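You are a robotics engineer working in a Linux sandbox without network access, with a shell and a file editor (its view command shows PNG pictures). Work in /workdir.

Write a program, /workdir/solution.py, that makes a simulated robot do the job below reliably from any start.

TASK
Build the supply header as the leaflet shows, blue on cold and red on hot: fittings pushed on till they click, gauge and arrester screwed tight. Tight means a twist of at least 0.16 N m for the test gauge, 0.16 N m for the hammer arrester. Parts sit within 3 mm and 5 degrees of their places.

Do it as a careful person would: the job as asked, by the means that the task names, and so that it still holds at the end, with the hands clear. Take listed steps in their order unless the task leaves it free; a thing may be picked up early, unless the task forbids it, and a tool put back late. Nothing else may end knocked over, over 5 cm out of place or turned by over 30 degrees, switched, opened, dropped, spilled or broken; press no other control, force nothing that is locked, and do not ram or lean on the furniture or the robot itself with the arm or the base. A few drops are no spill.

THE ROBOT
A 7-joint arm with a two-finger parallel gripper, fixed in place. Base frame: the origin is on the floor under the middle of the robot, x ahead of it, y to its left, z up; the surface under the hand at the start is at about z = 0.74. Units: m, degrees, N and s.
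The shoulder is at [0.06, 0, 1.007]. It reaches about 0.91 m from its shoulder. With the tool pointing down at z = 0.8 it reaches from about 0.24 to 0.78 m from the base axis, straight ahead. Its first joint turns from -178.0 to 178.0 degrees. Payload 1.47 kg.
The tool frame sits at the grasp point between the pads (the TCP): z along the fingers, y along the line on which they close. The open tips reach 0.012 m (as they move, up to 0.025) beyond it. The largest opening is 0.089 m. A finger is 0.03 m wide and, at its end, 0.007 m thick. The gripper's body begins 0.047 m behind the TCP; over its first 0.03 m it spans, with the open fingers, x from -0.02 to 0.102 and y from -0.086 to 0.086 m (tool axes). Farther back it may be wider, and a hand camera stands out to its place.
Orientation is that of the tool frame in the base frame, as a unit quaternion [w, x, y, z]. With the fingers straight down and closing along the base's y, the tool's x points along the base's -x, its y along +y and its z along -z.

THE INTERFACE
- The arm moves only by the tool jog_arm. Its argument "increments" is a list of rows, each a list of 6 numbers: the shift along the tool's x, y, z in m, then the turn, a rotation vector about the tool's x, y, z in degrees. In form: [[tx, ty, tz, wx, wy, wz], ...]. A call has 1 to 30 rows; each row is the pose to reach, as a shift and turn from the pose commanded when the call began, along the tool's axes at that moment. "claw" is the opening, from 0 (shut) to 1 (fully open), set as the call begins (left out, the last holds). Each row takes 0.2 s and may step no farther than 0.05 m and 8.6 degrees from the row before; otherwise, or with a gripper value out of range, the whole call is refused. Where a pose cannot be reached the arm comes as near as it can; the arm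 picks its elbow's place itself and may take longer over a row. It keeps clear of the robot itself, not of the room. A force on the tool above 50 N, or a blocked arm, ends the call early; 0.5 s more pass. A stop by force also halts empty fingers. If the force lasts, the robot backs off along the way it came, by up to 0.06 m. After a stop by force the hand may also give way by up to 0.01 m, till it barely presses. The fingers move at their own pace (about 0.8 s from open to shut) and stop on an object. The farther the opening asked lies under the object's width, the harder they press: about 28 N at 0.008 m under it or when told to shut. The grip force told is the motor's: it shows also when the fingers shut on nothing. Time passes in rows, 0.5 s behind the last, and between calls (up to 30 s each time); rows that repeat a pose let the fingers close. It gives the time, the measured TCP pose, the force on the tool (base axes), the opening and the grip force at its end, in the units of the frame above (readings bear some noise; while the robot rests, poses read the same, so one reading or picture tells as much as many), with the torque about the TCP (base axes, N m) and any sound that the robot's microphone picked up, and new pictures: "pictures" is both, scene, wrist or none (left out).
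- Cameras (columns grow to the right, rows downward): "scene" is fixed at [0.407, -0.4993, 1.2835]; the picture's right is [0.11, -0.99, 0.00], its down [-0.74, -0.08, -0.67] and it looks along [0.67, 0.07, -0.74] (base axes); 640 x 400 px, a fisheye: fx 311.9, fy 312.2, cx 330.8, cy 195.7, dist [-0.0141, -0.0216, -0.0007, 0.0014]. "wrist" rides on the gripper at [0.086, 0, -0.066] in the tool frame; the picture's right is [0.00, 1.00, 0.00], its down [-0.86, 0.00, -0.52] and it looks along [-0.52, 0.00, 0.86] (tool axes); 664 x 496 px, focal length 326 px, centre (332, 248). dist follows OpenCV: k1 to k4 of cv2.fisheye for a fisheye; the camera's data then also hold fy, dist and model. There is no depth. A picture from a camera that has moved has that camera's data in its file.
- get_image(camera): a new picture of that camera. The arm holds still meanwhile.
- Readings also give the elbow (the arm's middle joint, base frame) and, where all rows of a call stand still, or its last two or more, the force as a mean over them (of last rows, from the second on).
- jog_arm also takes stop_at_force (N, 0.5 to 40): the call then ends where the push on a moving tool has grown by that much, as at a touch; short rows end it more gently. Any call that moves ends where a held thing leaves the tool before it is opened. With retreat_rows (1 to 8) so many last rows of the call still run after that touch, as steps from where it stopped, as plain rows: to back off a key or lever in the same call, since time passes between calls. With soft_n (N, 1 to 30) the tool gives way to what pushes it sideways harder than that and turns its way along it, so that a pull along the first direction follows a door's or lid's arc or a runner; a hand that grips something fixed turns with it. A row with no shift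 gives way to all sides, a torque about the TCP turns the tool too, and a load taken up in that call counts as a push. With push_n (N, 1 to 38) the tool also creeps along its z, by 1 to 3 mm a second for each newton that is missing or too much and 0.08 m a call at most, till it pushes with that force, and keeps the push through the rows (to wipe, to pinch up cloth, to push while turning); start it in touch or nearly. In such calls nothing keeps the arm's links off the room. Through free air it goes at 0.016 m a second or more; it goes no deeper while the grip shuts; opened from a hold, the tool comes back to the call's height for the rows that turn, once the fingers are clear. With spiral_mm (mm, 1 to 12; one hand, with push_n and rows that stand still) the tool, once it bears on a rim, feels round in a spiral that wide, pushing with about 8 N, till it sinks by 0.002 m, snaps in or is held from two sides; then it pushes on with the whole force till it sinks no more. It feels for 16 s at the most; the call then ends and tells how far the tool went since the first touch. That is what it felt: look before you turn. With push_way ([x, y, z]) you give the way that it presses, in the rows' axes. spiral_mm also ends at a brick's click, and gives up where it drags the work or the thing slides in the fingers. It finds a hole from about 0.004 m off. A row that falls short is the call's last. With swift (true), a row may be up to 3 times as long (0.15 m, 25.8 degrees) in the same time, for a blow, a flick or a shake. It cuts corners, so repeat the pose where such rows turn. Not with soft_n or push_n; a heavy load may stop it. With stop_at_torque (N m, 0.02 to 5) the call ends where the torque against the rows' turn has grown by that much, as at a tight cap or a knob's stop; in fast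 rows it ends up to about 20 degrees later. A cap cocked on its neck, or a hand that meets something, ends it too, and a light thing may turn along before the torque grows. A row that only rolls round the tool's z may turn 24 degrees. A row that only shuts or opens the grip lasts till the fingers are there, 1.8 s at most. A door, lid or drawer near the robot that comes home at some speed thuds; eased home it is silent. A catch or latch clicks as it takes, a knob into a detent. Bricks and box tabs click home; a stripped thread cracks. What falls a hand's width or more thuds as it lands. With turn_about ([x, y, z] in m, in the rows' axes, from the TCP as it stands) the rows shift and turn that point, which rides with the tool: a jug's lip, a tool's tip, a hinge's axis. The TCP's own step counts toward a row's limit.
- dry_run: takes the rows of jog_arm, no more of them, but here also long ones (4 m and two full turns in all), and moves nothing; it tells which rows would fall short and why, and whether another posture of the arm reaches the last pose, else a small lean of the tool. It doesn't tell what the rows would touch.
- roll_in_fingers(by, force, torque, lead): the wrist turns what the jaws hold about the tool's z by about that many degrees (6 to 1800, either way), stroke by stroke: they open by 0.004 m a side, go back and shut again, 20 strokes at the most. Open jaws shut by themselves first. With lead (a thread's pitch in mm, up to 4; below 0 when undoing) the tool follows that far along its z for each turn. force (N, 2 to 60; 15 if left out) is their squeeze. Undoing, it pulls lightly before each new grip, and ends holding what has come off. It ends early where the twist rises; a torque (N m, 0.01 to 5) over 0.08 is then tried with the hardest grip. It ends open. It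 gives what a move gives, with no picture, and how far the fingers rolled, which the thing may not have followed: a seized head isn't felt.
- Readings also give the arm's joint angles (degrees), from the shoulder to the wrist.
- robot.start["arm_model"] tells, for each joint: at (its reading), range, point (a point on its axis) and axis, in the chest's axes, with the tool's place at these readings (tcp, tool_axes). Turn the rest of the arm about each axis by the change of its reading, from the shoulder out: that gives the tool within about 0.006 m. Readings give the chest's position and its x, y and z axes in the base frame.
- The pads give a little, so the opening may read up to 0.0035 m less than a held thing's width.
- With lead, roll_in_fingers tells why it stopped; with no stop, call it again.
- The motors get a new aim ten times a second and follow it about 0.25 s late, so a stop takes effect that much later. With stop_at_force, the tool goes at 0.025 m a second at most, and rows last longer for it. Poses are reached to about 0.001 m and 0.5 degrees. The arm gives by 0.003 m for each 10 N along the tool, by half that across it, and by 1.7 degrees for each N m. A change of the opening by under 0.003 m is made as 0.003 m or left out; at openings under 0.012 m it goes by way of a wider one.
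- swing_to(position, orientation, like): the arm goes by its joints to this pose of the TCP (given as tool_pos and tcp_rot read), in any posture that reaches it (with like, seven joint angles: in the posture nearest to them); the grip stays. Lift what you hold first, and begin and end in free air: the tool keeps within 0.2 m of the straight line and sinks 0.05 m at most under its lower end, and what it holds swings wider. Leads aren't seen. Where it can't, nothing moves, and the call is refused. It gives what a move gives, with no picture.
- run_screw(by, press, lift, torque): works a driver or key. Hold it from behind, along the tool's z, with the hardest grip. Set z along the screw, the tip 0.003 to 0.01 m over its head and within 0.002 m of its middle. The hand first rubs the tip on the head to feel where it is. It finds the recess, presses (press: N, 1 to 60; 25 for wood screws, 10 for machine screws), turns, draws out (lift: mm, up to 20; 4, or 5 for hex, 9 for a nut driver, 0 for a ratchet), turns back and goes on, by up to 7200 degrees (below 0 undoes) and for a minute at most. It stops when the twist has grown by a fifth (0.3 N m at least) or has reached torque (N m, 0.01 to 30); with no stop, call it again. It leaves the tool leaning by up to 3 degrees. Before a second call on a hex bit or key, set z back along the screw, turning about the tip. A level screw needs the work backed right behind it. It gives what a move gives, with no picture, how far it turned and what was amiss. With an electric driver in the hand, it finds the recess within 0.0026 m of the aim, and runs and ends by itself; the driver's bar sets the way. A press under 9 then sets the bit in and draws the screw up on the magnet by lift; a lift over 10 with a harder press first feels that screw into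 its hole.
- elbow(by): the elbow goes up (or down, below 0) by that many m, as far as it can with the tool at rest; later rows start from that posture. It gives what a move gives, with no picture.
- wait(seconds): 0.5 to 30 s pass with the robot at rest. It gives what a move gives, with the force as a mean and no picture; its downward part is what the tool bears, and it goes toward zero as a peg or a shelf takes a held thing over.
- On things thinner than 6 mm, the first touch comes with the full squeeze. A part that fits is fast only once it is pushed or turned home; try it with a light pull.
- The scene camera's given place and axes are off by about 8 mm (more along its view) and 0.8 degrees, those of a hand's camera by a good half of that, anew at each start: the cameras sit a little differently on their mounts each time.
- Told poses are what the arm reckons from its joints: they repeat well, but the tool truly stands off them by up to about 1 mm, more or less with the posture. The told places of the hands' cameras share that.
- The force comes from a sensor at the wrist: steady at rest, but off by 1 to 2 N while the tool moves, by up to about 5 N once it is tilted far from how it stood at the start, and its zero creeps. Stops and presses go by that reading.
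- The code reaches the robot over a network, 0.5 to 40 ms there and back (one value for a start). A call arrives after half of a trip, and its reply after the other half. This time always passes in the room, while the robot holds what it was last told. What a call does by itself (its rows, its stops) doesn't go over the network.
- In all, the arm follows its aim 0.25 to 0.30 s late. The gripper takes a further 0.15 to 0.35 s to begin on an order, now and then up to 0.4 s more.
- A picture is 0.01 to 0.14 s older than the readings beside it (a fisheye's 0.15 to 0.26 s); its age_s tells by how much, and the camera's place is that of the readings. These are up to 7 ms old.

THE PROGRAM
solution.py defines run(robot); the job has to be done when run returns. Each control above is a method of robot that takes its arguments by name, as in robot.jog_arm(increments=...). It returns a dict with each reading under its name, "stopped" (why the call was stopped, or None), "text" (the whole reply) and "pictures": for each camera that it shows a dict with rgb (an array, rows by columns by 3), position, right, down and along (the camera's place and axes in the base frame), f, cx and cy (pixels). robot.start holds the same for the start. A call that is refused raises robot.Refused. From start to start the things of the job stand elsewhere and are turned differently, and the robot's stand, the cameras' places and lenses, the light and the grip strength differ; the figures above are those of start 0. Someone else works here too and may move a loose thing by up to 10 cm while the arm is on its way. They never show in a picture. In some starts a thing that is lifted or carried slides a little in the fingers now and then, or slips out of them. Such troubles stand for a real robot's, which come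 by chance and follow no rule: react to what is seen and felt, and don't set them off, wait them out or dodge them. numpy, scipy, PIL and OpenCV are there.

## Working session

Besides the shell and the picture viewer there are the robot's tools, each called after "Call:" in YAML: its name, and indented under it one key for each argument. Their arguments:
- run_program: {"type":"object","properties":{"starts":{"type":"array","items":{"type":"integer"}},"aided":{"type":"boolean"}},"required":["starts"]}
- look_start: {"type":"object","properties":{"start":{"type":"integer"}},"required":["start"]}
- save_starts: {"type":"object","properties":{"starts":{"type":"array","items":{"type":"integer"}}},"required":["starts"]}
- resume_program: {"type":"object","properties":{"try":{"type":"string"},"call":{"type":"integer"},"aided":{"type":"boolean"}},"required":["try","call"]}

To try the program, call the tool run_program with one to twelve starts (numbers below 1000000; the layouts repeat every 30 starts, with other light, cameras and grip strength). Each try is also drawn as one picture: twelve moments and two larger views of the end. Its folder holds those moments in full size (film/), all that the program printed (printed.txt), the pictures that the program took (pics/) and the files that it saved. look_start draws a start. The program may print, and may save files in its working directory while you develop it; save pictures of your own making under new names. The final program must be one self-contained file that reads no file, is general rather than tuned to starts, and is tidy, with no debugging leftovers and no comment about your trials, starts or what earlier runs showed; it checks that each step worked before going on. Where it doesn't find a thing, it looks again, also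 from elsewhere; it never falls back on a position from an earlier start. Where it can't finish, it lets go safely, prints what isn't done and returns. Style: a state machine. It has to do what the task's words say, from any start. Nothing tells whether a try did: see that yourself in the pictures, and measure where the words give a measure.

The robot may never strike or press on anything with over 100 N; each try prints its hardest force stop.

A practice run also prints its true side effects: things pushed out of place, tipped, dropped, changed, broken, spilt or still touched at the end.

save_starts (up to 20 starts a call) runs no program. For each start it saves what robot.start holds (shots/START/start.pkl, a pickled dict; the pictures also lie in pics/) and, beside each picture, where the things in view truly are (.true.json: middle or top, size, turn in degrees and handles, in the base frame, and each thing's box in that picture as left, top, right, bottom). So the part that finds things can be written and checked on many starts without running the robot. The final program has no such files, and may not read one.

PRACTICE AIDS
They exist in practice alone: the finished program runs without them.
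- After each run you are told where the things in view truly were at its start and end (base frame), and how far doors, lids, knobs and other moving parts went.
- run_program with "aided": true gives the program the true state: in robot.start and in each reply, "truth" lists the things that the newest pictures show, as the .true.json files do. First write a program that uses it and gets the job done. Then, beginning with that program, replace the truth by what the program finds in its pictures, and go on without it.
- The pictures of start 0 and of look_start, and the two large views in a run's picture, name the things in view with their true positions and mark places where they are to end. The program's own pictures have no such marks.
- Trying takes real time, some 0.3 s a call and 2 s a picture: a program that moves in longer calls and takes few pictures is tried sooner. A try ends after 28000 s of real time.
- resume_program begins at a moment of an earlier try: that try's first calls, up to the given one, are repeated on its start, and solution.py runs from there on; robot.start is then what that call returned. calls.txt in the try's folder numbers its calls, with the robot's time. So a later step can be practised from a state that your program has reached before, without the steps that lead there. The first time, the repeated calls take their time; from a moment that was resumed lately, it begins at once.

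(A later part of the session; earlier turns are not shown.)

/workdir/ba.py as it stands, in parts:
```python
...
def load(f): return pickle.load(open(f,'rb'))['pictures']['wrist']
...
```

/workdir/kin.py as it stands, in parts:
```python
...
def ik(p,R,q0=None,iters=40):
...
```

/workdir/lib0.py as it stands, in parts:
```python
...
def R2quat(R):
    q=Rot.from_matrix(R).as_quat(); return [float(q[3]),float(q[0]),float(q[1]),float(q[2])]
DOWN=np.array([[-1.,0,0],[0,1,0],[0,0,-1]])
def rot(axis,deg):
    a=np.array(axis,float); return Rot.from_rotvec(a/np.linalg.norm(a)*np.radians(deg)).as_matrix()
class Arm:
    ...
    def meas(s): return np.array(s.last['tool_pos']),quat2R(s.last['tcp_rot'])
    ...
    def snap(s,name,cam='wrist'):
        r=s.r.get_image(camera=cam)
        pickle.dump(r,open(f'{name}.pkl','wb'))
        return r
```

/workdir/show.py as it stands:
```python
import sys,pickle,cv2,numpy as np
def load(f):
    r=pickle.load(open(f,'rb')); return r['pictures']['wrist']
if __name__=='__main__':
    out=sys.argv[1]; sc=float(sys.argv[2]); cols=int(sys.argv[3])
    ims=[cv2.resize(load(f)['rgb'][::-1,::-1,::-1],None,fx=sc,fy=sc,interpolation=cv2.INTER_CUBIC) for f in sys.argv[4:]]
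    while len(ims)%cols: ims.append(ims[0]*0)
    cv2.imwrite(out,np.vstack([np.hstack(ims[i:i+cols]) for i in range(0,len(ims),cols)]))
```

View /workdir/tmp/a.png

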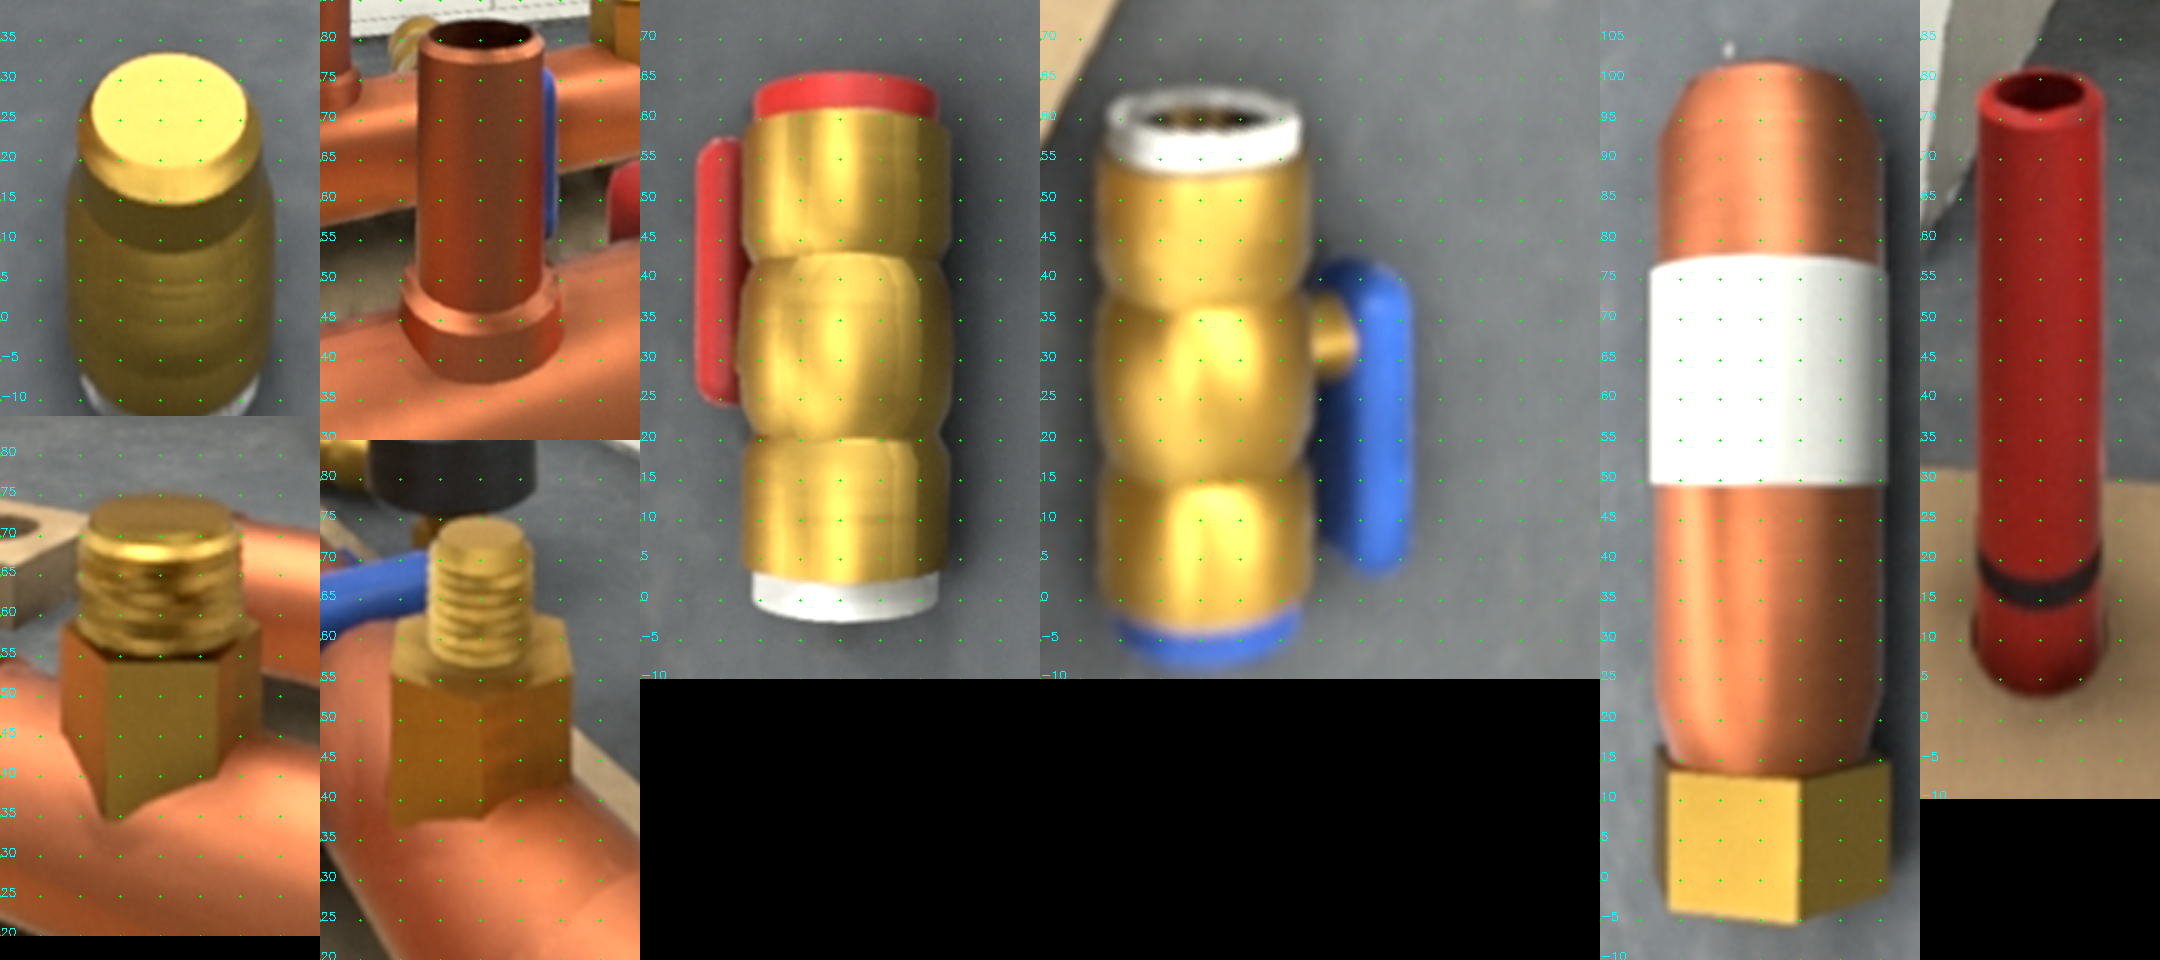

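```bash
cd /workdir
cat > lib1.py <<'E'
OUT=rot([0,0,1],180)@DOWN
CAM=np.array([0.086,0,-0.066])
class A2(Arm):
    def go(s,p,R=None,**kw):
        if R is None: R=s.R
        s.p,s.R=s.meas(); r=Arm.go(s,p,R,**kw); s.R=R; return r
    def swing(s,p,R):
        q,e=ik(np.array(p,float),R); q=np.degrees(q[0]); q[6]=(q[6]+180)%360-180
        s.last=s.r.swing_to(position=list(map(float,p)),orientation=R2quat(R),like=list(map(float,q))); s.R=R
    def hold(s,n=3,**kw):
        s.last=s.r.jog_arm(increments=[[0]*6]*n,**kw); return s.last
    def rel(s,d,n=1,w=(0,0,0),**kw):
        v=np.r_[s.R.T@np.array(d,float),w]
        s.last=s.r.jog_arm(increments=[list(map(float,v*(i+1)/n)) for i in range(n)],**kw); return s.last
    def rep(s,tag):
        L=s.last; known=('t:','tool_pos','tcp_rot','wrist_force','ft_torque','opening','grasp_force','joint','elbow','chest')
        print(tag,'t',L['t'],L['tool_pos'],'F',L['wrist_force'],'T',L['ft_torque'],'op',L['opening'],L['grasp_force'],[l for l in L['text'].split('\n') if not l.startswith(known)],{k:L[k] for k in L if k not in('text','truth','pictures','stopped') and not k.startswith(known) and k!='t'})
    def true(s,name,near):
        T=[t for t in s.r.get_image(camera='wrist')['truth'] if name in t['name']]
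        t=min(T,key=lambda t:np.linalg.norm(np.array(t['centre'])-near)); print('   truth',t['centre'],t['yaw'],t['tilt']); return t
E
cat lib0.py kin.py lib1.py > solution.py; cat >> solution.py <<'E'
def run(robot):
    a=A2(robot)
    R=rot([0,0,1],90)@OUT
    a.swing([0.413,-0.105,0.9],R)
    for c in (0.75,0.5,0.25,0,0.5):
        a.hold(1,claw=c); a.rep(f'claw{c}'); a.snap(f'f{c}')
    a.go([0.413,-0.105,0.79]); a.go([0.413,-0.105,0.768]); a.rep('down')
    a.hold(1,claw=0); a.rep('grip'); a.snap('g0')
    a.go([0.413,-0.105,0.88]); a.rep('lift'); a.snap('g1')
    S=np.array([0.57,-0.075,0.82])
    a.go(S+[0,0,0.06]); 
    for dx in (0,0.0007,0.0014,0.0021,0.003,-0.0007,-0.0014,-0.0021):
        a.go(S+[dx,0,0.032]); a.go(S+[dx,0,0.032]); 
        if dx==0: a.snap('h0')
        a.rel([0,0,-0.02],20,stop_at_force=3); a.rep(f'touch {dx}')
        a.rel([0,0,0.015],3)
    a.go(S+[0,0,0.032]); a.rel([0,0,-0.02],20,stop_at_force=3); a.rep('touch')
    for f in (6,12,18,24,30,38):
        a.hold(8,push_n=f); a.rep(f'push{f}')
    a.true('cap',S)
    a.rel([0,0,0.012],12,stop_at_force=40); a.rep('pull'); a.hold(3); a.rep('held')
    a.hold(1,claw=0.5); a.rep('open'); a.rel([0,0,0.05],3); a.true('cap',S); a.snap('e0')
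E
```

```text
(no output)
```

Call:
run_program:
  starts: [0]
  aided: true

```text
start 0: the program ran to its end; ended at 85 s after 66 calls; force stops 1, the hardest at 50 N; side effects: none; picture: runs/007_start0/film.png
truly, at the start (base frame, m): blue shut-off valve middle [0.736, -0.012, 0.751], turned 30.0 degrees; blue pipe tail middle [0.7, 0.24, 0.785], turned -90.0 degrees; brass end cap middle [0.42, 0.005, 0.754], turned -61.0 degrees; blue shut-off valve middle [0.677, 0.35, 0.751], turned -73.0 degrees; blue pipe tail middle [0.7, 0.19, 0.785], turned -90.0 degrees; brass end cap middle [0.499, 0.188, 0.754], turned -77.0 degrees; brass end cap middle [0.538, 0.355, 0.754], turned 24.0 degrees; test gauge middle [0.722, -0.093, 0.764], turned -108.0 degrees; red shut-off valve middle [0.744, -0.211, 0.751], turned -104.0 degrees; red pipe tail middle [0.7, -0.46, 0.785], turned -90.0 degrees; brass end cap middle [0.413, -0.105, 0.754], turned -75.0 degrees; red shut-off valve middle [0.594, -0.412, 0.751], turned 21.0 degrees; red pipe tail middle [0.7, -0.41, 0.785], turned -90.0 degrees; brass end cap middle [0.648, -0.524, 0.754], turned 95.0 degrees; brass end cap middle [0.747, -0.294, 0.754], turned 60.0 degrees; hammer arrester middle [0.411, -0.504, 0.754], turned 40.0 degrees
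truly, at the end (base frame, m): blue shut-off valve middle [0.736, -0.012, 0.751], turned 30.0 degrees; brass end cap middle [0.42, 0.005, 0.754], turned -61.0 degrees; brass end cap middle [0.499, 0.188, 0.754], turned -77.0 degrees; brass end cap middle [0.538, 0.355, 0.754], turned 24.0 degrees; test gauge middle [0.722, -0.093, 0.764], turned -108.0 degrees; red shut-off valve middle [0.744, -0.211, 0.751], turned -104.0 degrees; red pipe tail middle [0.7, -0.46, 0.785], turned -90.0 degrees; brass end cap middle [0.57, -0.075, 0.817], turned -65.0 degrees; red shut-off valve middle [0.594, -0.412, 0.751], turned 21.0 degrees; red pipe tail middle [0.7, -0.41, 0.785], turned -90.0 degrees; brass end cap middle [0.648, -0.524, 0.754], turned 95.0 degrees; brass end cap middle [0.747, -0.294, 0.754], turned 60.0 degrees; hammer arrester middle [0.411, -0.504, 0.754], turned 40.0 degrees; leaflet middle [0.919, -0.173, 0.873], turned -96.0 degrees
 changed by as much as was asked; the commanded pose now lies on the row's line, as far along as the tool got"] {'stopped in row 7': "the force on the tool changed by as much as was asked; the commanded pose now lies on the row's line, as far along as the tool got"}
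push6 t 67.8 [0.5703, -0.0748, 0.8304] F [-2.9, 0.1, 5.9] T [0.06, 0.09, -0.01] op 0.0239 28.4 ['mean force: [-0.64, -0.26, 1.31]'] {'mean force': [-0.64, -0.26, 1.31]}
push12 t 69.9 [0.5703, -0.0748, 0.8304] F [-6.1, 0.6, 11.4] T [0.06, 0.14, -0.01] op 0.0239 28.0 ['mean force: [-6.01, 0.59, 11.22]'] {'mean force': [-6.01, 0.59, 11.22]}
push18 t 72.1 [0.5703, -0.0748, 0.8303] F [-9.9, 1.2, 18.7] T [0.07, 0.27, -0.01] op 0.0239 27.7 ['mean force: [-9.37, 1.1, 17.36]'] {'mean force': [-9.37, 1.1, 17.36]}
push24 t 74.2 [0.5704, -0.0748, 0.8302] F [-13.0, 1.6, 24.4] T [0.1, 0.35, -0.01] op 0.0239 27.8 ['mean force: [-12.25, 1.55, 23.19]'] {'mean force': [-12.25, 1.55, 23.19]}
push30 t 76.4 [0.5705, -0.0754, 0.8197] F [-15.7, 1.0, 29.1] T [0.08, 0.35, 0.0] op 0.0236 27.7 ['mean force: [-13.32, 1.5, 24.85]'] {'mean force': [-13.32, 1.5, 24.85]}
push38 t 77.8 [0.5699, -0.0756, 0.8074] F [-2.5, -0.2, 1.3] T [0.09, -0.02, 0.02] op 0.0236 27.9 ['mean force: [-13.89, 0.92, 25.12]', 'heard: snap', 'stops so far: 1, the hardest at 50 N', 'stopped in row 5: the force on the tool passed its limit at 50 N (the readings are from after the stop); the commanded pose is now the measured one'] {'mean force': [-13.89, 0.92, 25.12], 'heard': 'snap', 'stops so far': '1, the hardest at 50 N', 'stopped in row 5': 'the force on the tool passed its limit at 50 N (the readings are from after the stop); the commanded pose is now the measured one'}
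   truth [0.57, -0.075, 0.816] -68.0 0
pull t 80.8 [0.5703, -0.0757, 0.82] F [-4.5, -0.4, -2.4] T [0.05, 0.08, -0.01] op 0.0236 27.9 ['heard: pop', 'stops so far: 1, the hardest at 50 N'] {'heard': 'pop', 'stops so far': '1, the hardest at 50 N'}
held t 81.9 [0.5703, -0.0757, 0.8201] F [-4.3, -0.2, -2.5] T [0.03, 0.08, -0.01] op 0.0236 28.1 ['mean force: [-4.39, -0.24, -2.4]', 'stops so far: 1, the hardest at 50 N'] {'mean force': [-4.39, -0.24, -2.4], 'stops so far': '1, the hardest at 50 N'}
open t 83.6 [0.5707, -0.0758, 0.8205] F [0.5, -0.3, -0.3] T [0.06, 0.07, -0.01] op 0.0443 0.1 ['mean force: [-1.37, -0.22, -0.96]', 'stops so far: 1, the hardest at 50 N'] {'mean force': [-1.37, -0.22, -0.96], 'stops so far': '1, the hardest at 50 N'}
   truth [0.57, -0.075, 0.817] -65.0 0
```

```bash
cd /workdir; cut -c1-230 runs/007_start0/printed.txt | head -16; D=runs/007_start0; python3 show.py tmp/b.png 0.7 3 $D/{f0,g0,g1,h0,e0,f0.5}.pkl; sed -i "s/,\[l for l in L\['text'\].split('\\\\n') if not l.startswith(known)\],{k:L\[k\] for k in L if k not in('text','truth','pictures','stopped')/,{k:str(L[k])[:150] for k in L if k not in('text','truth','pictures','stopped','stops so far')/" lib1.py; grep -n "print(tag" lib1.py
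```

```text
claw0.75 t 6.5 [0.4129, -0.1047, 0.8996] F [0.3, -0.2, 0.0] T [0.03, 0.05, 0.0] op 0.0667 0.0 ['mean force: [0.25, -0.15, 0.01]'] {'mean force': [0.25, -0.15, 0.01]}
claw0.5 t 7.9 [0.4128, -0.1047, 0.8995] F [0.3, -0.1, -0.1] T [0.02, 0.05, 0.0] op 0.045 0.1 ['mean force: [0.28, -0.16, 0.0]'] {'mean force': [0.28, -0.16, 0.0]}
claw0.25 t 9.3 [0.4128, -0.1047, 0.8995] F [0.3, -0.1, 0.0] T [0.02, 0.04, 0.0] op 0.022 0.0 ['mean force: [0.25, -0.17, 0.0]'] {'mean force': [0.25, -0.17, 0.0]}
claw0 t 10.7 [0.4128, -0.1047, 0.8995] F [0.3, -0.2, 0.0] T [0.03, 0.05, 0.0] op 0.0 23.1 ['mean force: [0.25, -0.19, 0.0]'] {'mean force': [0.25, -0.19, 0.0]}
claw0.5 t 12.2 [0.4128, -0.1047, 0.8995] F [0.3, -0.3, 0.0] T [0.05, 0.05, 0.0] op 0.0443 0.0 ['mean force: [0.26, -0.23, 0.0]'] {'mean force': [0.26, -0.23, 0.0]}
down t 14.2 [0.4125, -0.1042, 0.7674] F [0.1, -0.1, -0.2] T [0.03, 0.01, 0.0] op 0.0443 0.0 [] {}
grip t 16.0 [0.4123, -0.1042, 0.7675] F [0.2, -0.3, -0.1] T [0.04, 0.01, 0.0] op 0.0251 28.0 ['mean force: [0.16, -0.2, -0.08]'] {'mean force': [0.16, -0.2, -0.08]}
lift t 17.2 [0.4137, -0.1054, 0.8806] F [0.5, -0.5, -0.3] T [0.08, 0.06, -0.01] op 0.0251 28.6 [] {}
touch 0 t 24.8 [0.5702, -0.0749, 0.8319] F [0.4, -0.1, -0.5] T [0.04, 0.05, -0.01] op 0.0248 27.3 [] {}
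touch 0.0007 t 29.6 [0.5707, -0.075, 0.8473] F [-0.3, -0.2, 0.0] T [0.04, 0.06, -0.01] op 0.0239 27.9 ["stopped in row 8: the force on the tool changed by as much as was asked; the commanded pose now lies on the row's line, as far
touch 0.0014 t 33.9 [0.5712, -0.0746, 0.8478] F [-0.1, -0.2, 0.2] T [0.03, 0.06, 0.0] op 0.0239 27.9 ["stopped in row 6: the force on the tool changed by as much as was asked; the commanded pose now lies on the row's line, as far 
touch 0.0021 t 38.4 [0.5716, -0.0759, 0.8482] F [-0.2, -0.3, -0.2] T [0.06, 0.07, 0.0] op 0.0239 27.8 ["stopped in row 6: the force on the tool changed by as much as was asked; the commanded pose now lies on the row's line, as far
touch 0.003 t 42.6 [0.5726, -0.0756, 0.849] F [0.1, -0.3, 0.2] T [0.05, 0.07, -0.01] op 0.0239 28.3 ["stopped in row 6: the force on the tool changed by as much as was asked; the commanded pose now lies on the row's line, as far a
touch -0.0007 t 49.8 [0.5697, -0.0751, 0.8331] F [0.4, 0.0, -0.4] T [0.04, 0.06, -0.01] op 0.0239 27.7 [] {}
touch -0.0014 t 57.0 [0.5693, -0.0752, 0.8328] F [2.7, 0.1, -0.4] T [0.05, 0.02, 0.0] op 0.0239 27.8 [] {}
touch -0.0021 t 61.9 [0.5686, -0.075, 0.8476] F [1.5, -0.3, 0.0] T [0.04, 0.01, -0.01] op 0.0239 27.9 ["stopped in row 8: the force on the tool changed by as much as was asked; the commanded pose now lies on the row's line, as far
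17:        print(tag,'t',L['t'],L['tool_pos'],'F',L['wrist_force'],'T',L['ft_torque'],'op',L['opening'],L['grasp_force'],{k:str(L[k])[:150] for k in L if k not in('text','truth','pictures','stopped','stops so far') and not k.startswith(known) and k!='t'})
```

View /workdir/tmp/b.png

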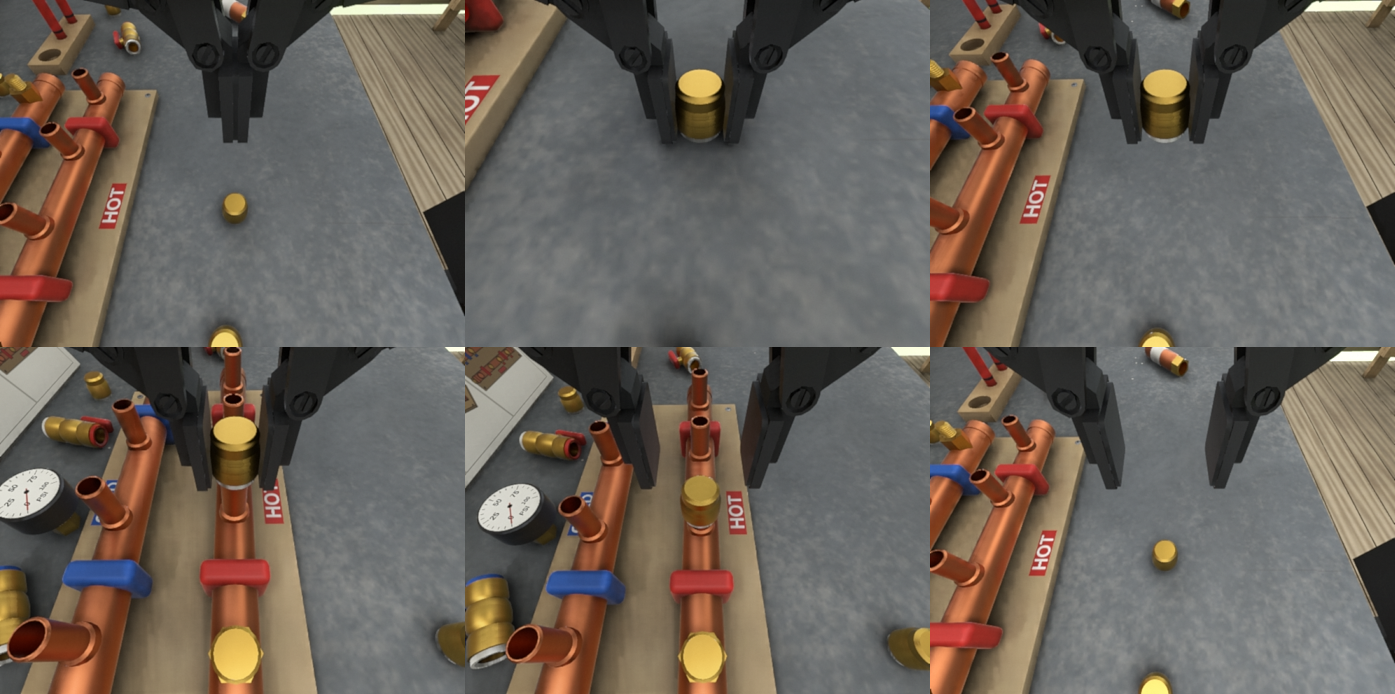

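```bash
cd /workdir
cat lib0.py kin.py lib1.py > solution.py; cat >> solution.py <<'E'
def run(robot):
    a=A2(robot)
    R=rot([0,0,1],90)@OUT
    a.swing([0.413,-0.105,0.9],R)
    for c,S,off in (([0.413,-0.105],[0.57,-0.075,0.82],[0.002,0.001,0]),([0.42,0.005],[0.65,-0.145,0.82],[-0.001,0.003,0])):
        S=np.array(S)
        a.go(c+[0.9],claw=0.5); a.go(c+[0.79]); a.go(c+[0.77]); a.hold(1,claw=0); a.go(c+[0.9]); a.go(S+[0,0,0.08])
        a.go(S+off+[0,0,0.033]); a.go(S+off+[0,0,0.033]); a.rep('above')
        a.hold(3,push_n=10,spiral_mm=4); a.rep('spiral')
        a.hold(1,claw=0.45); a.rel([0,0,0.04],2); a.true('cap',S); a.hold(1,claw=0.0); a.go(S+[0,0,0.042]); 
        a.rel([0,0,-0.015],10,stop_at_force=4); a.rep('touch')
        if off[0]>0:
            for i in range(14):
                a.rel([0,0,-0.001],2); a.rep('p')
                if 'heard' in a.last or a.last['stopped']: break
        else:
            for f in (15,20,24,28,32,36,38):
                a.hold(10,push_n=f,soft_n=2); a.rep(f'push{f}')
                if 'heard' in a.last or a.last['stopped']: break
        a.rel([0,0,0.05],3); a.true('cap',S)
    c=[0.722,-0.093]; S=np.array([0.65,-0.23,0.812])
    a.go([0.65,-0.1,0.92],OUT,claw=0.8); a.go(c+[0.86]); a.snap('ga'); a.go(c+[0.792]); a.hold(1,claw=0); a.rep('grip'); a.snap('gb'); a.go(c+[0.9]);a.go(S+[0,0,0.09]); a.snap('gc')
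    a.go(S+[0.002,0,0.056]);a.go(S+[0.002,0,0.056]); a.rep('above')
    a.hold(3,push_n=10,spiral_mm=4); a.rep('spiral'); a.true('gauge',S)
    for i in range(4):
        a.last=robot.roll_in_fingers(by=360,lead=1.5,torque=0.2); a.rep('roll'); print(a.last['joint angles']); a.true('gauge',S)
        if 'twist' in a.last['text']: break
    a.hold(1,claw=0.8);a.rel([0,0,0.05],3); a.snap('gd')
E
```

```text
(no output)
```

Call:
run_program:
  starts: [0]
  aided: true

```text
start 0: the program ran to its end; ended at 249 s after 80 calls; force stops 0; side effects: none; picture: runs/008_start0/film.png
truly, at the start (base frame, m): blue shut-off valve middle [0.736, -0.012, 0.751], turned 30.0 degrees; blue pipe tail middle [0.7, 0.24, 0.785], turned -90.0 degrees; brass end cap middle [0.42, 0.005, 0.754], turned -61.0 degrees; blue shut-off valve middle [0.677, 0.35, 0.751], turned -73.0 degrees; blue pipe tail middle [0.7, 0.19, 0.785], turned -90.0 degrees; brass end cap middle [0.499, 0.188, 0.754], turned -77.0 degrees; brass end cap middle [0.538, 0.355, 0.754], turned 24.0 degrees; test gauge middle [0.722, -0.093, 0.764], turned -108.0 degrees; red shut-off valve middle [0.744, -0.211, 0.751], turned -104.0 degrees; red pipe tail middle [0.7, -0.46, 0.785], turned -90.0 degrees; brass end cap middle [0.413, -0.105, 0.754], turned -75.0 degrees; red shut-off valve middle [0.594, -0.412, 0.751], turned 21.0 degrees; red pipe tail middle [0.7, -0.41, 0.785], turned -90.0 degrees; brass end cap middle [0.648, -0.524, 0.754], turned 95.0 degrees; brass end cap middle [0.747, -0.294, 0.754], turned 60.0 degrees; hammer arrester middle [0.411, -0.504, 0.754], turned 40.0 degrees
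truly, at the end (base frame, m): blue shut-off valve middle [0.736, -0.012, 0.751], turned 30.0 degrees; blue pipe tail middle [0.7, 0.24, 0.785], turned -90.0 degrees; brass end cap middle [0.406, -0.056, 0.754], turned -50.0 degrees; blue shut-off valve middle [0.677, 0.35, 0.751], turned -73.0 degrees; blue pipe tail middle [0.7, 0.19, 0.785], turned -90.0 degrees; brass end cap middle [0.499, 0.188, 0.754], turned -77.0 degrees; brass end cap middle [0.538, 0.355, 0.754], turned 24.0 degrees; test gauge middle [0.65, -0.23, 0.826], turned -101.0 degrees; red shut-off valve middle [0.744, -0.211, 0.751], turned -104.0 degrees; red pipe tail middle [0.7, -0.46, 0.785], turned -90.0 degrees; brass end cap middle [0.57, -0.075, 0.816], turned -68.0 degrees; red shut-off valve middle [0.594, -0.412, 0.751], turned 21.0 degrees; red pipe tail middle [0.7, -0.41, 0.785], turned -90.0 degrees; brass end cap middle [0.648, -0.524, 0.754], turned 95.0 degrees; brass end cap middle [0.747, -0.294, 0.754], turned 60.0 degrees; hammer arrester middle [0.411, -0.504, 0.754], turned 40.0 degrees
08, -0.02] op 0.0 22.4 {}
push15 t 78.5 [0.6505, -0.1451, 0.8461] F [-0.4, 0.4, 14.3] T [0.08, 0.14, -0.04] op 0.0 22.4 {'mean force': '[-2.5, 0.63, 12.98]'}
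push20 t 81.1 [0.6505, -0.1451, 0.8461] F [-1.0, 0.0, 19.1] T [0.05, 0.16, -0.03] op 0.0 22.7 {'mean force': '[-1.75, 0.31, 19.09]'}
push24 t 83.6 [0.6506, -0.1451, 0.846] F [-1.3, -0.5, 23.9] T [0.05, 0.17, 0.0] op 0.0 23.2 {'mean force': '[-1.61, -0.12, 23.35]'}
push28 t 86.2 [0.6504, -0.1451, 0.846] F [-1.0, 0.2, 28.4] T [0.07, 0.2, -0.02] op 0.0 22.3 {'mean force': '[-1.53, 0.09, 27.42]'}
push32 t 88.7 [0.6506, -0.1451, 0.846] F [-0.4, -0.5, 32.0] T [0.02, 0.15, 0.0] op 0.0 22.5 {'mean force': '[-1.01, 0.01, 31.41]'}
push36 t 91.2 [0.6504, -0.1451, 0.846] F [0.7, -0.1, 35.1] T [0.03, 0.14, -0.02] op 0.0 23.0 {'mean force': '[-0.68, -0.08, 35.16]'}
push38 t 93.8 [0.6504, -0.1451, 0.846] F [0.9, -0.7, 38.5] T [0.02, 0.14, -0.01] op 0.0 23.0 {'mean force': '[0.16, -0.26, 37.68]'}
   truth [0.57, -0.075, 0.816] -68.0 0
grip t 103.6 [0.7221, -0.0928, 0.7913] F [0.4, -0.1, -0.4] T [0.03, 0.07, 0.0] op 0.0496 27.4 {'mean force': '[0.34, -0.06, -0.34]'}
above t 110.1 [0.6518, -0.2299, 0.8671] F [0.3, -0.2, -1.4] T [0.03, 0.05, -0.01] op 0.0496 27.9 {}
spiral t 127.6 [0.6499, -0.2298, 0.8598] F [0.5, -4.1, 5.3] T [-0.01, 0.08, 0.03] op 0.0496 27.7 {'mean force': '[0.38, -0.6, 6.12]', 'the tool went since the first touch': '[-0.0003, 0.0, -0.0002]'}
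   truth [0.65, -0.23, 0.833] -109.0 0
roll t 148.9 [0.6495, -0.2294, 0.859] F [0.3, -0.3, -0.4] T [0.05, 0.04, -0.01] op 0.0735 0.1 {'mean force': '[0.01, -0.24, -0.8]', 'fingers rolled': '360.0', 'strokes': '3'}
[5.9, 43.8, -38.8, 81.5, 29.6, 64.4, 142.7]
   truth [0.65, -0.23, 0.831] -109.0 0
roll t 178.8 [0.6496, -0.2288, 0.8578] F [-0.1, -0.3, -0.6] T [0.05, 0.0, 0.0] op 0.0735 0.1 {'mean force': '[-0.3, 0.08, -0.54]', 'fingers rolled': '360.0', 'strokes': '3'}
[5.2, 42.9, -36.8, 82.4, 27.1, 62.8, 144.2]
   truth [0.65, -0.23, 0.829] -109.0 0
roll t 208.7 [0.6497, -0.2297, 0.8562] F [-0.3, -0.4, -0.4] T [0.07, -0.03, -0.01] op 0.0735 0.2 {'mean force': '[-0.33, -0.58, -0.37]', 'fingers rolled': '360.0', 'strokes': '3'}
[4.0, 42.6, -35.4, 82.3, 26.6, 62.6, 144.5]
   truth [0.65, -0.23, 0.827] -109.0 0
roll t 246.8 [0.6502, -0.2293, 0.8548] F [-0.4, -0.5, -0.1] T [0.09, -0.05, -0.01] op 0.0732 0.0 {'mean force': '[-0.37, -0.5, -0.1]', 'fingers rolled': '315.0', 'strokes': '4'}
[-5.0, 39.9, -22.3, 81.9, 16.3, 61.1, 81.5]
   truth [0.65, -0.23, 0.826] -101.0 0
```

```bash
cd /workdir; cut -c1-250 runs/008_start0/printed.txt | head -20; D=runs/008_start0; python3 show.py tmp/b.png 0.7 4 $D/{ga,gb,gc,gd}.pkl; sed -i "s/'stopped','stops so far')/'stopped','stops so far','mean force')/; s/'op',L\['opening'\]/L['stopped'] and L['stopped'][:140],'op',L['opening']/" lib1.py
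```

```text
above t 15.3 [0.5722, -0.0738, 0.8536] F [0.3, -0.2, -0.5] T [0.04, 0.04, -0.01] op 0.0248 27.8 {}
spiral t 19.4 [0.5704, -0.0746, 0.8321] F [-0.9, -0.1, 1.6] T [0.07, 0.04, 0.0] op 0.0239 28.3 {'mean force': '[-1.26, -0.64, 4.67]', 'the tool went since the first touch': '[-0.0018, -0.0002, -0.0183]', 'stopped in row 3': 'it sank and bears again, 
   truth [0.57, -0.075, 0.817] -68.0 0
touch t 25.7 [0.5711, -0.0755, 0.8552] F [0.0, -0.3, 0.4] T [0.05, 0.01, -0.01] op 0.0 21.3 {'stopped in row 7': "the force on the tool changed by as much as was asked; the commanded pose now lies on the row's line, as far along as the tool got"}
p t 26.7 [0.5712, -0.0755, 0.8552] F [0.0, -0.2, 2.2] T [0.04, 0.03, -0.01] op 0.0 22.3 {}
p t 27.6 [0.571, -0.0755, 0.8552] F [0.7, -0.1, 3.7] T [0.05, 0.02, -0.01] op 0.0 21.9 {}
p t 28.6 [0.5712, -0.0756, 0.8552] F [-1.1, -0.2, 5.9] T [0.07, 0.09, 0.0] op 0.0 22.3 {}
p t 29.5 [0.5712, -0.0756, 0.8551] F [-0.6, 0.1, 7.1] T [0.07, 0.09, -0.01] op 0.0 21.9 {}
p t 30.4 [0.5712, -0.0756, 0.8551] F [-1.4, 0.3, 8.8] T [0.06, 0.1, -0.01] op 0.0 22.2 {}
p t 31.4 [0.5712, -0.0756, 0.8551] F [-2.4, 0.4, 10.6] T [0.07, 0.12, -0.01] op 0.0 21.9 {}
p t 32.3 [0.5712, -0.0756, 0.8551] F [-2.9, -0.6, 12.2] T [0.04, 0.15, 0.0] op 0.0 21.6 {}
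p t 33.3 [0.5712, -0.0756, 0.855] F [-4.0, 0.6, 14.1] T [0.09, 0.2, -0.01] op 0.0 22.1 {}
p t 34.2 [0.5712, -0.0756, 0.855] F [-4.9, -0.3, 15.7] T [0.04, 0.19, 0.0] op 0.0 21.9 {}
p t 35.1 [0.5713, -0.0757, 0.855] F [-6.1, 1.0, 17.7] T [0.1, 0.23, -0.02] op 0.0 22.1 {}
p t 36.1 [0.5713, -0.0756, 0.8549] F [-6.6, -0.1, 19.2] T [0.07, 0.26, -0.01] op 0.0 22.2 {}
p t 37.0 [0.5714, -0.0757, 0.8549] F [-7.6, 1.2, 21.0] T [0.11, 0.33, -0.01] op 0.0 22.6 {}
p t 38.0 [0.5715, -0.0756, 0.8548] F [-8.1, 0.1, 22.5] T [0.1, 0.33, 0.0] op 0.0 20.8 {}
p t 38.9 [0.5712, -0.0755, 0.854] F [-8.8, 0.2, 23.2] T [0.1, 0.36, 0.0] op 0.0 22.1 {'heard': 'snap'}
   truth [0.57, -0.075, 0.816] -68.0 0
above t 50.5 [0.6496, -0.1423, 0.8531] F [0.3, -0.3, 0.0] T [0.04, 0.04, -0.02] op 0.0 21.5 {}
```

View /workdir/tmp/b.png

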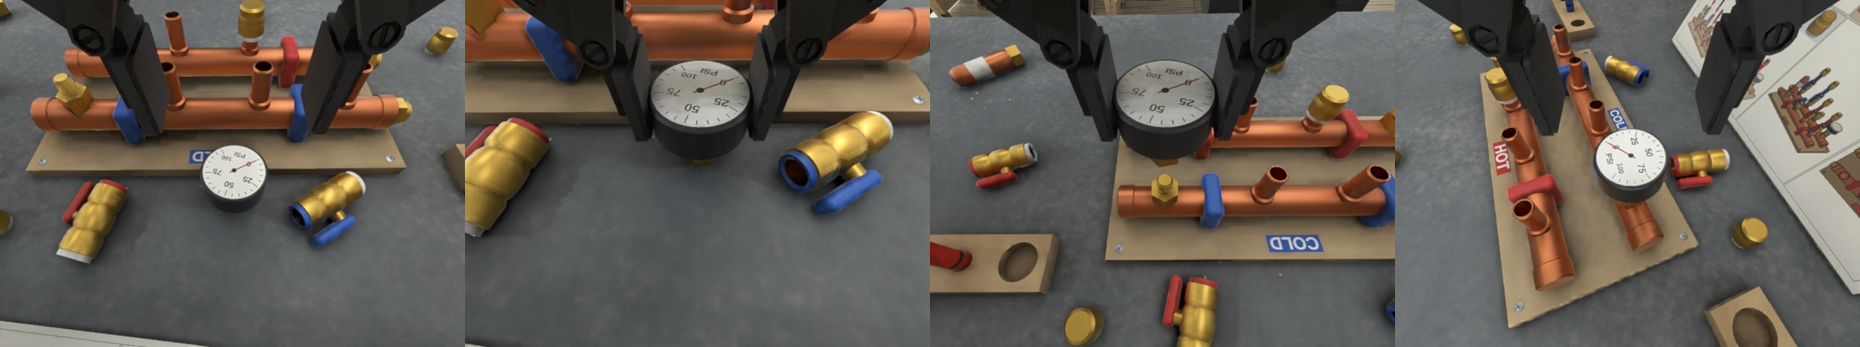

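```bash
cd /workdir
cat lib0.py kin.py lib1.py > solution.py; cat >> solution.py <<'E'
Z=np.array([0,0,1.])
def ax(y): return np.array([np.sin(np.radians(y)),-np.cos(np.radians(y)),0])
def run(robot):
    a=A2(robot)
    def stand(base,axis,s,alpha,spot,az,claw,r):
        z=-np.cos(np.radians(alpha))*axis-np.sin(np.radians(alpha))*Z
        x=Z-z*(Z@z); x/=np.linalg.norm(x); x=-x; R=np.c_[x,np.cross(z,x),z]
        x=-x; R2=np.c_[x,np.cross(z,x),z]
        return R,R2
    def upend(base,axis,s,alpha,spot,az,claw,name,side=0):
        z=-np.cos(np.radians(alpha))*axis-np.sin(np.radians(alpha))*Z
        x=Z-z*(Z@z); x/=np.linalg.norm(x); R=np.c_[x,np.cross(z,x),z]
        tip=base+s*axis+side*np.cross(Z,axis); tip[2]=0.742+0.015*np.cos(np.radians(alpha)); p=tip-0.0245*z
        a.swing(p+[0,0,0.15],R); a.go(p-0.06*z,claw=claw); a.go(p-0.02*z); a.go(p); a.rep('at'); a.hold(1,claw=0); a.rep('grip'); a.snap(name+'0')
        p=a.meas()[0]
        a.go(p+[0,0,0.13]); a.snap(name+'1')
        T=rot(Z,az-np.degrees(np.arctan2(axis[1],axis[0])))@rot(np.cross(axis,Z),90)
        p2=np.array(spot)+T@(p-base); R2=T@R
        a.go(p2+[0,0,0.1],R2); print(a.last['joint angles']); a.snap(name+'2'); a.go(p2+[0,0,0.006]); a.true(name,spot); a.rel([0,0,-0.012],12,stop_at_force=3); a.rep('down'); print(p2)
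        a.hold(1,claw=claw); a.go(a.meas()[0]-0.05*R2[:,2]); a.rel([0,0,0.1],3); return a.true(name,spot)
    def press(S,top,R):
        a.go([S[0],S[1],top+0.06],R); a.hold(1,claw=0); a.go([S[0],S[1],top+0.03]); a.rel([0,0,-0.015],10,stop_at_force=4); a.rep('touch')
        for f in (12,20,28,33,38):
            a.hold(8,push_n=f,soft_n=2); a.rep(f'push{f}')
            if 'heard' in a.last or a.last['stopped']: break
        a.rel([0,0,0.04],2)
    t=upend(np.array([0.411,-0.504,0.7545])-0.051*ax(40),ax(40),0.06,50,[0.45,-0.3,0.74],0,0.6,'arrester')
    c=t['centre'][:2]; R=rot(Z,60)@OUT
    a.go(c+[0.93],R); a.go(c+[0.86]); a.go(c+[0.825]); a.hold(1,claw=0); a.rep('grip'); a.snap('arrester3'); a.go(c+[0.94]); S=np.array([0.57,0.01,0.812]); a.go([0.57,0.01,0.94],OUT);
    a.go(S+[0.002,0,0.09]); a.go(S+[0.002,0,0.09]); a.rep('above'); a.snap('arrester4'); a.rel([0,0,-0.015],15,stop_at_force=4); a.rep('touch'); a.true('arrester',S)
    a.hold(3,push_n=8,spiral_mm=3); a.rep('spiral'); a.true('arrester',S)
    for i in range(3):
        a.last=robot.roll_in_fingers(by=1080,lead=1.8,torque=0.22); a.rep('roll'); print(a.last['text'][-300:]); a.true('arrester',S)
        if a.last['fingers rolled']<1000: break
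    a.hold(1,claw=0.6); a.rel([0,0,0.1],3)
    t=upend(np.array([0.594,-0.412,0.753])-0.031*ax(21)-0.007*ax(111),ax(21),0.03,50,[0.45,-0.3,0.74],0,0.72,'valve',side=0.007)
    c=t['centre'][:2]; R=rot(Z,t['yaw'])@OUT
    a.go(c+[0.9],R); a.snap('valve3'); print(a.last['joint angles'])
    lever=np.array([-np.sin(np.radians(t['yaw'])),np.cos(np.radians(t['yaw'])),0])
    a.go(c+[0.83]); a.go(c+[0.797]); a.hold(1,claw=0); a.rep('grip'); a.snap('valve4'); a.go(c+[0.92]); a.true('valve',c+[0.9])
E
```

```text
(no output)
```

Call:
run_program:
  starts: [0]
  aided: true

```text
start 0: the program crashed; ended at 0 s after 1 calls; force stops 0; side effects: none; picture: runs/009_start0/film.png
truly, at the start (base frame, m): blue shut-off valve middle [0.736, -0.012, 0.751], turned 30.0 degrees; blue pipe tail middle [0.7, 0.24, 0.785], turned -90.0 degrees; brass end cap middle [0.42, 0.005, 0.754], turned -61.0 degrees; blue shut-off valve middle [0.677, 0.35, 0.751], turned -73.0 degrees; blue pipe tail middle [0.7, 0.19, 0.785], turned -90.0 degrees; brass end cap middle [0.499, 0.188, 0.754], turned -77.0 degrees; brass end cap middle [0.538, 0.355, 0.754], turned 24.0 degrees; test gauge middle [0.722, -0.093, 0.764], turned -108.0 degrees; red shut-off valve middle [0.744, -0.211, 0.751], turned -104.0 degrees; red pipe tail middle [0.7, -0.46, 0.785], turned -90.0 degrees; brass end cap middle [0.413, -0.105, 0.754], turned -75.0 degrees; red shut-off valve middle [0.594, -0.412, 0.751], turned 21.0 degrees; red pipe tail middle [0.7, -0.41, 0.785], turned -90.0 degrees; brass end cap middle [0.648, -0.524, 0.754], turned 95.0 degrees; brass end cap middle [0.747, -0.294, 0.754], turned 60.0 degrees; hammer arrester middle [0.411, -0.504, 0.754], turned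 40.0 degrees
truly, at the end (base frame, m): blue shut-off valve middle [0.736, -0.012, 0.751], turned 30.0 degrees; blue pipe tail middle [0.7, 0.24, 0.785], turned -90.0 degrees; brass end cap middle [0.42, 0.005, 0.754], turned -61.0 degrees; blue shut-off valve middle [0.677, 0.35, 0.751], turned -73.0 degrees; blue pipe tail middle [0.7, 0.19, 0.785], turned -90.0 degrees; brass end cap middle [0.499, 0.188, 0.754], turned -77.0 degrees; brass end cap middle [0.538, 0.355, 0.754], turned 24.0 degrees; test gauge middle [0.722, -0.093, 0.764], turned -108.0 degrees; red shut-off valve middle [0.744, -0.211, 0.751], turned -104.0 degrees; red pipe tail middle [0.7, -0.46, 0.785], turned -90.0 degrees; brass end cap middle [0.413, -0.105, 0.754], turned -75.0 degrees; red shut-off valve middle [0.594, -0.412, 0.751], turned 21.0 degrees; red pipe tail middle [0.7, -0.41, 0.785], turned -90.0 degrees; brass end cap middle [0.648, -0.524, 0.754], turned 95.0 degrees; brass end cap middle [0.747, -0.294, 0.754], turned 60.0 degrees; hammer arrester middle [0.411, -0.504, 0.754], turned 40.0 degrees
Traceback (most recent call last):
  File "solution.py", line 110, in run
    t=upend(np.array([0.411,-0.504,0.7545])-0.051*ax(40),ax(40),0.06,50,[0.45,-0.3,0.74],0,0.6,'arrester')
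  File "solution.py", line 97, in upend
    a.swing(p+[0,0,0.15],R); a.go(p-0.06*z,claw=claw); a.go(p-0.02*z); a.go(p); a.rep('at'); a.hold(1,claw=0); a.rep('grip'); a.snap(name+'0')
    ~~~~~~~^^^^^^^^^^^^^^^^
  File "solution.py", line 72, in swing
    s.last=s.r.swing_to(position=list(map(float,p)),orientation=R2quat(R),like=list(map(float,q))); s.R=R
           ~~~~~~~~~~~~^^^^^^^^^^^^^^^^^^^^^^^^^^^^^^^^^^^^^^^^^^^^^^^^^^^^^^^^^^^^^^^^^^^^^^^^^^^
Refused: it found no way there; nothing moved
```

```bash
cd /workdir; python3 - <<'E'
import json
for t in json.load(open('shots/6/pics/000_wrist.true.json'))['things']:
    if 'tail' not in t['name']: print(t['name'],t['centre'],t['yaw'])
s=open('solution.py').read()
s=s.replace("t=upend(np.array([0.411,-0.504,0.7545])-0.051*ax(40),ax(40),0.06,50,[0.45,-0.3,0.74],0,0.6,'arrester')","t=[t for t in robot.start['truth'] if 'arrester' in t['name']][0]\n    t=upend(np.r_[t['centre'][:2],0.7545]-0.051*ax(t['yaw']),ax(t['yaw']),0.055,55,[0.45,-0.33,0.74],90,0.6,'arrester')")
s=s.replace("t=upend(np.array([0.594,-0.412,0.753])-0.031*ax(21)-0.007*ax(111),ax(21),0.03,50,[0.45,-0.3,0.74],0,0.72,'valve',side=0.007)","a.go([0.45,-0.06,0.95],OUT); t=a.true('red shut',[0.47,-0.06,0.75]); y=t['yaw']\n    t=upend(np.r_[t['centre'][:2],0.753]-0.031*ax(y)-0.007*ax(y+90),ax(y),0.03,50,[0.45,-0.33,0.74],90,0.72,'valve',side=0.007)")
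open('solution.py','w').write(s)
E
```

```text
blue shut-off valve [0.686, 0.36, 0.751] 3.0
brass end cap [0.362, 0.16, 0.754] 116.0
blue shut-off valve [0.758, 0.105, 0.751] 66.0
brass end cap [0.796, -0.025, 0.754] -167.0
brass end cap [0.453, 0.035, 0.754] -70.0
test gauge [0.608, 0.163, 0.764] 20.0
red shut-off valve [0.376, -0.213, 0.751] 134.0
brass end cap [0.649, -0.396, 0.754] -132.0
red shut-off valve [0.469, -0.063, 0.751] 33.0
brass end cap [0.569, -0.351, 0.754] -65.0
brass end cap [0.572, -0.486, 0.754] 140.0
hammer arrester [0.512, -0.424, 0.754] -171.0
```

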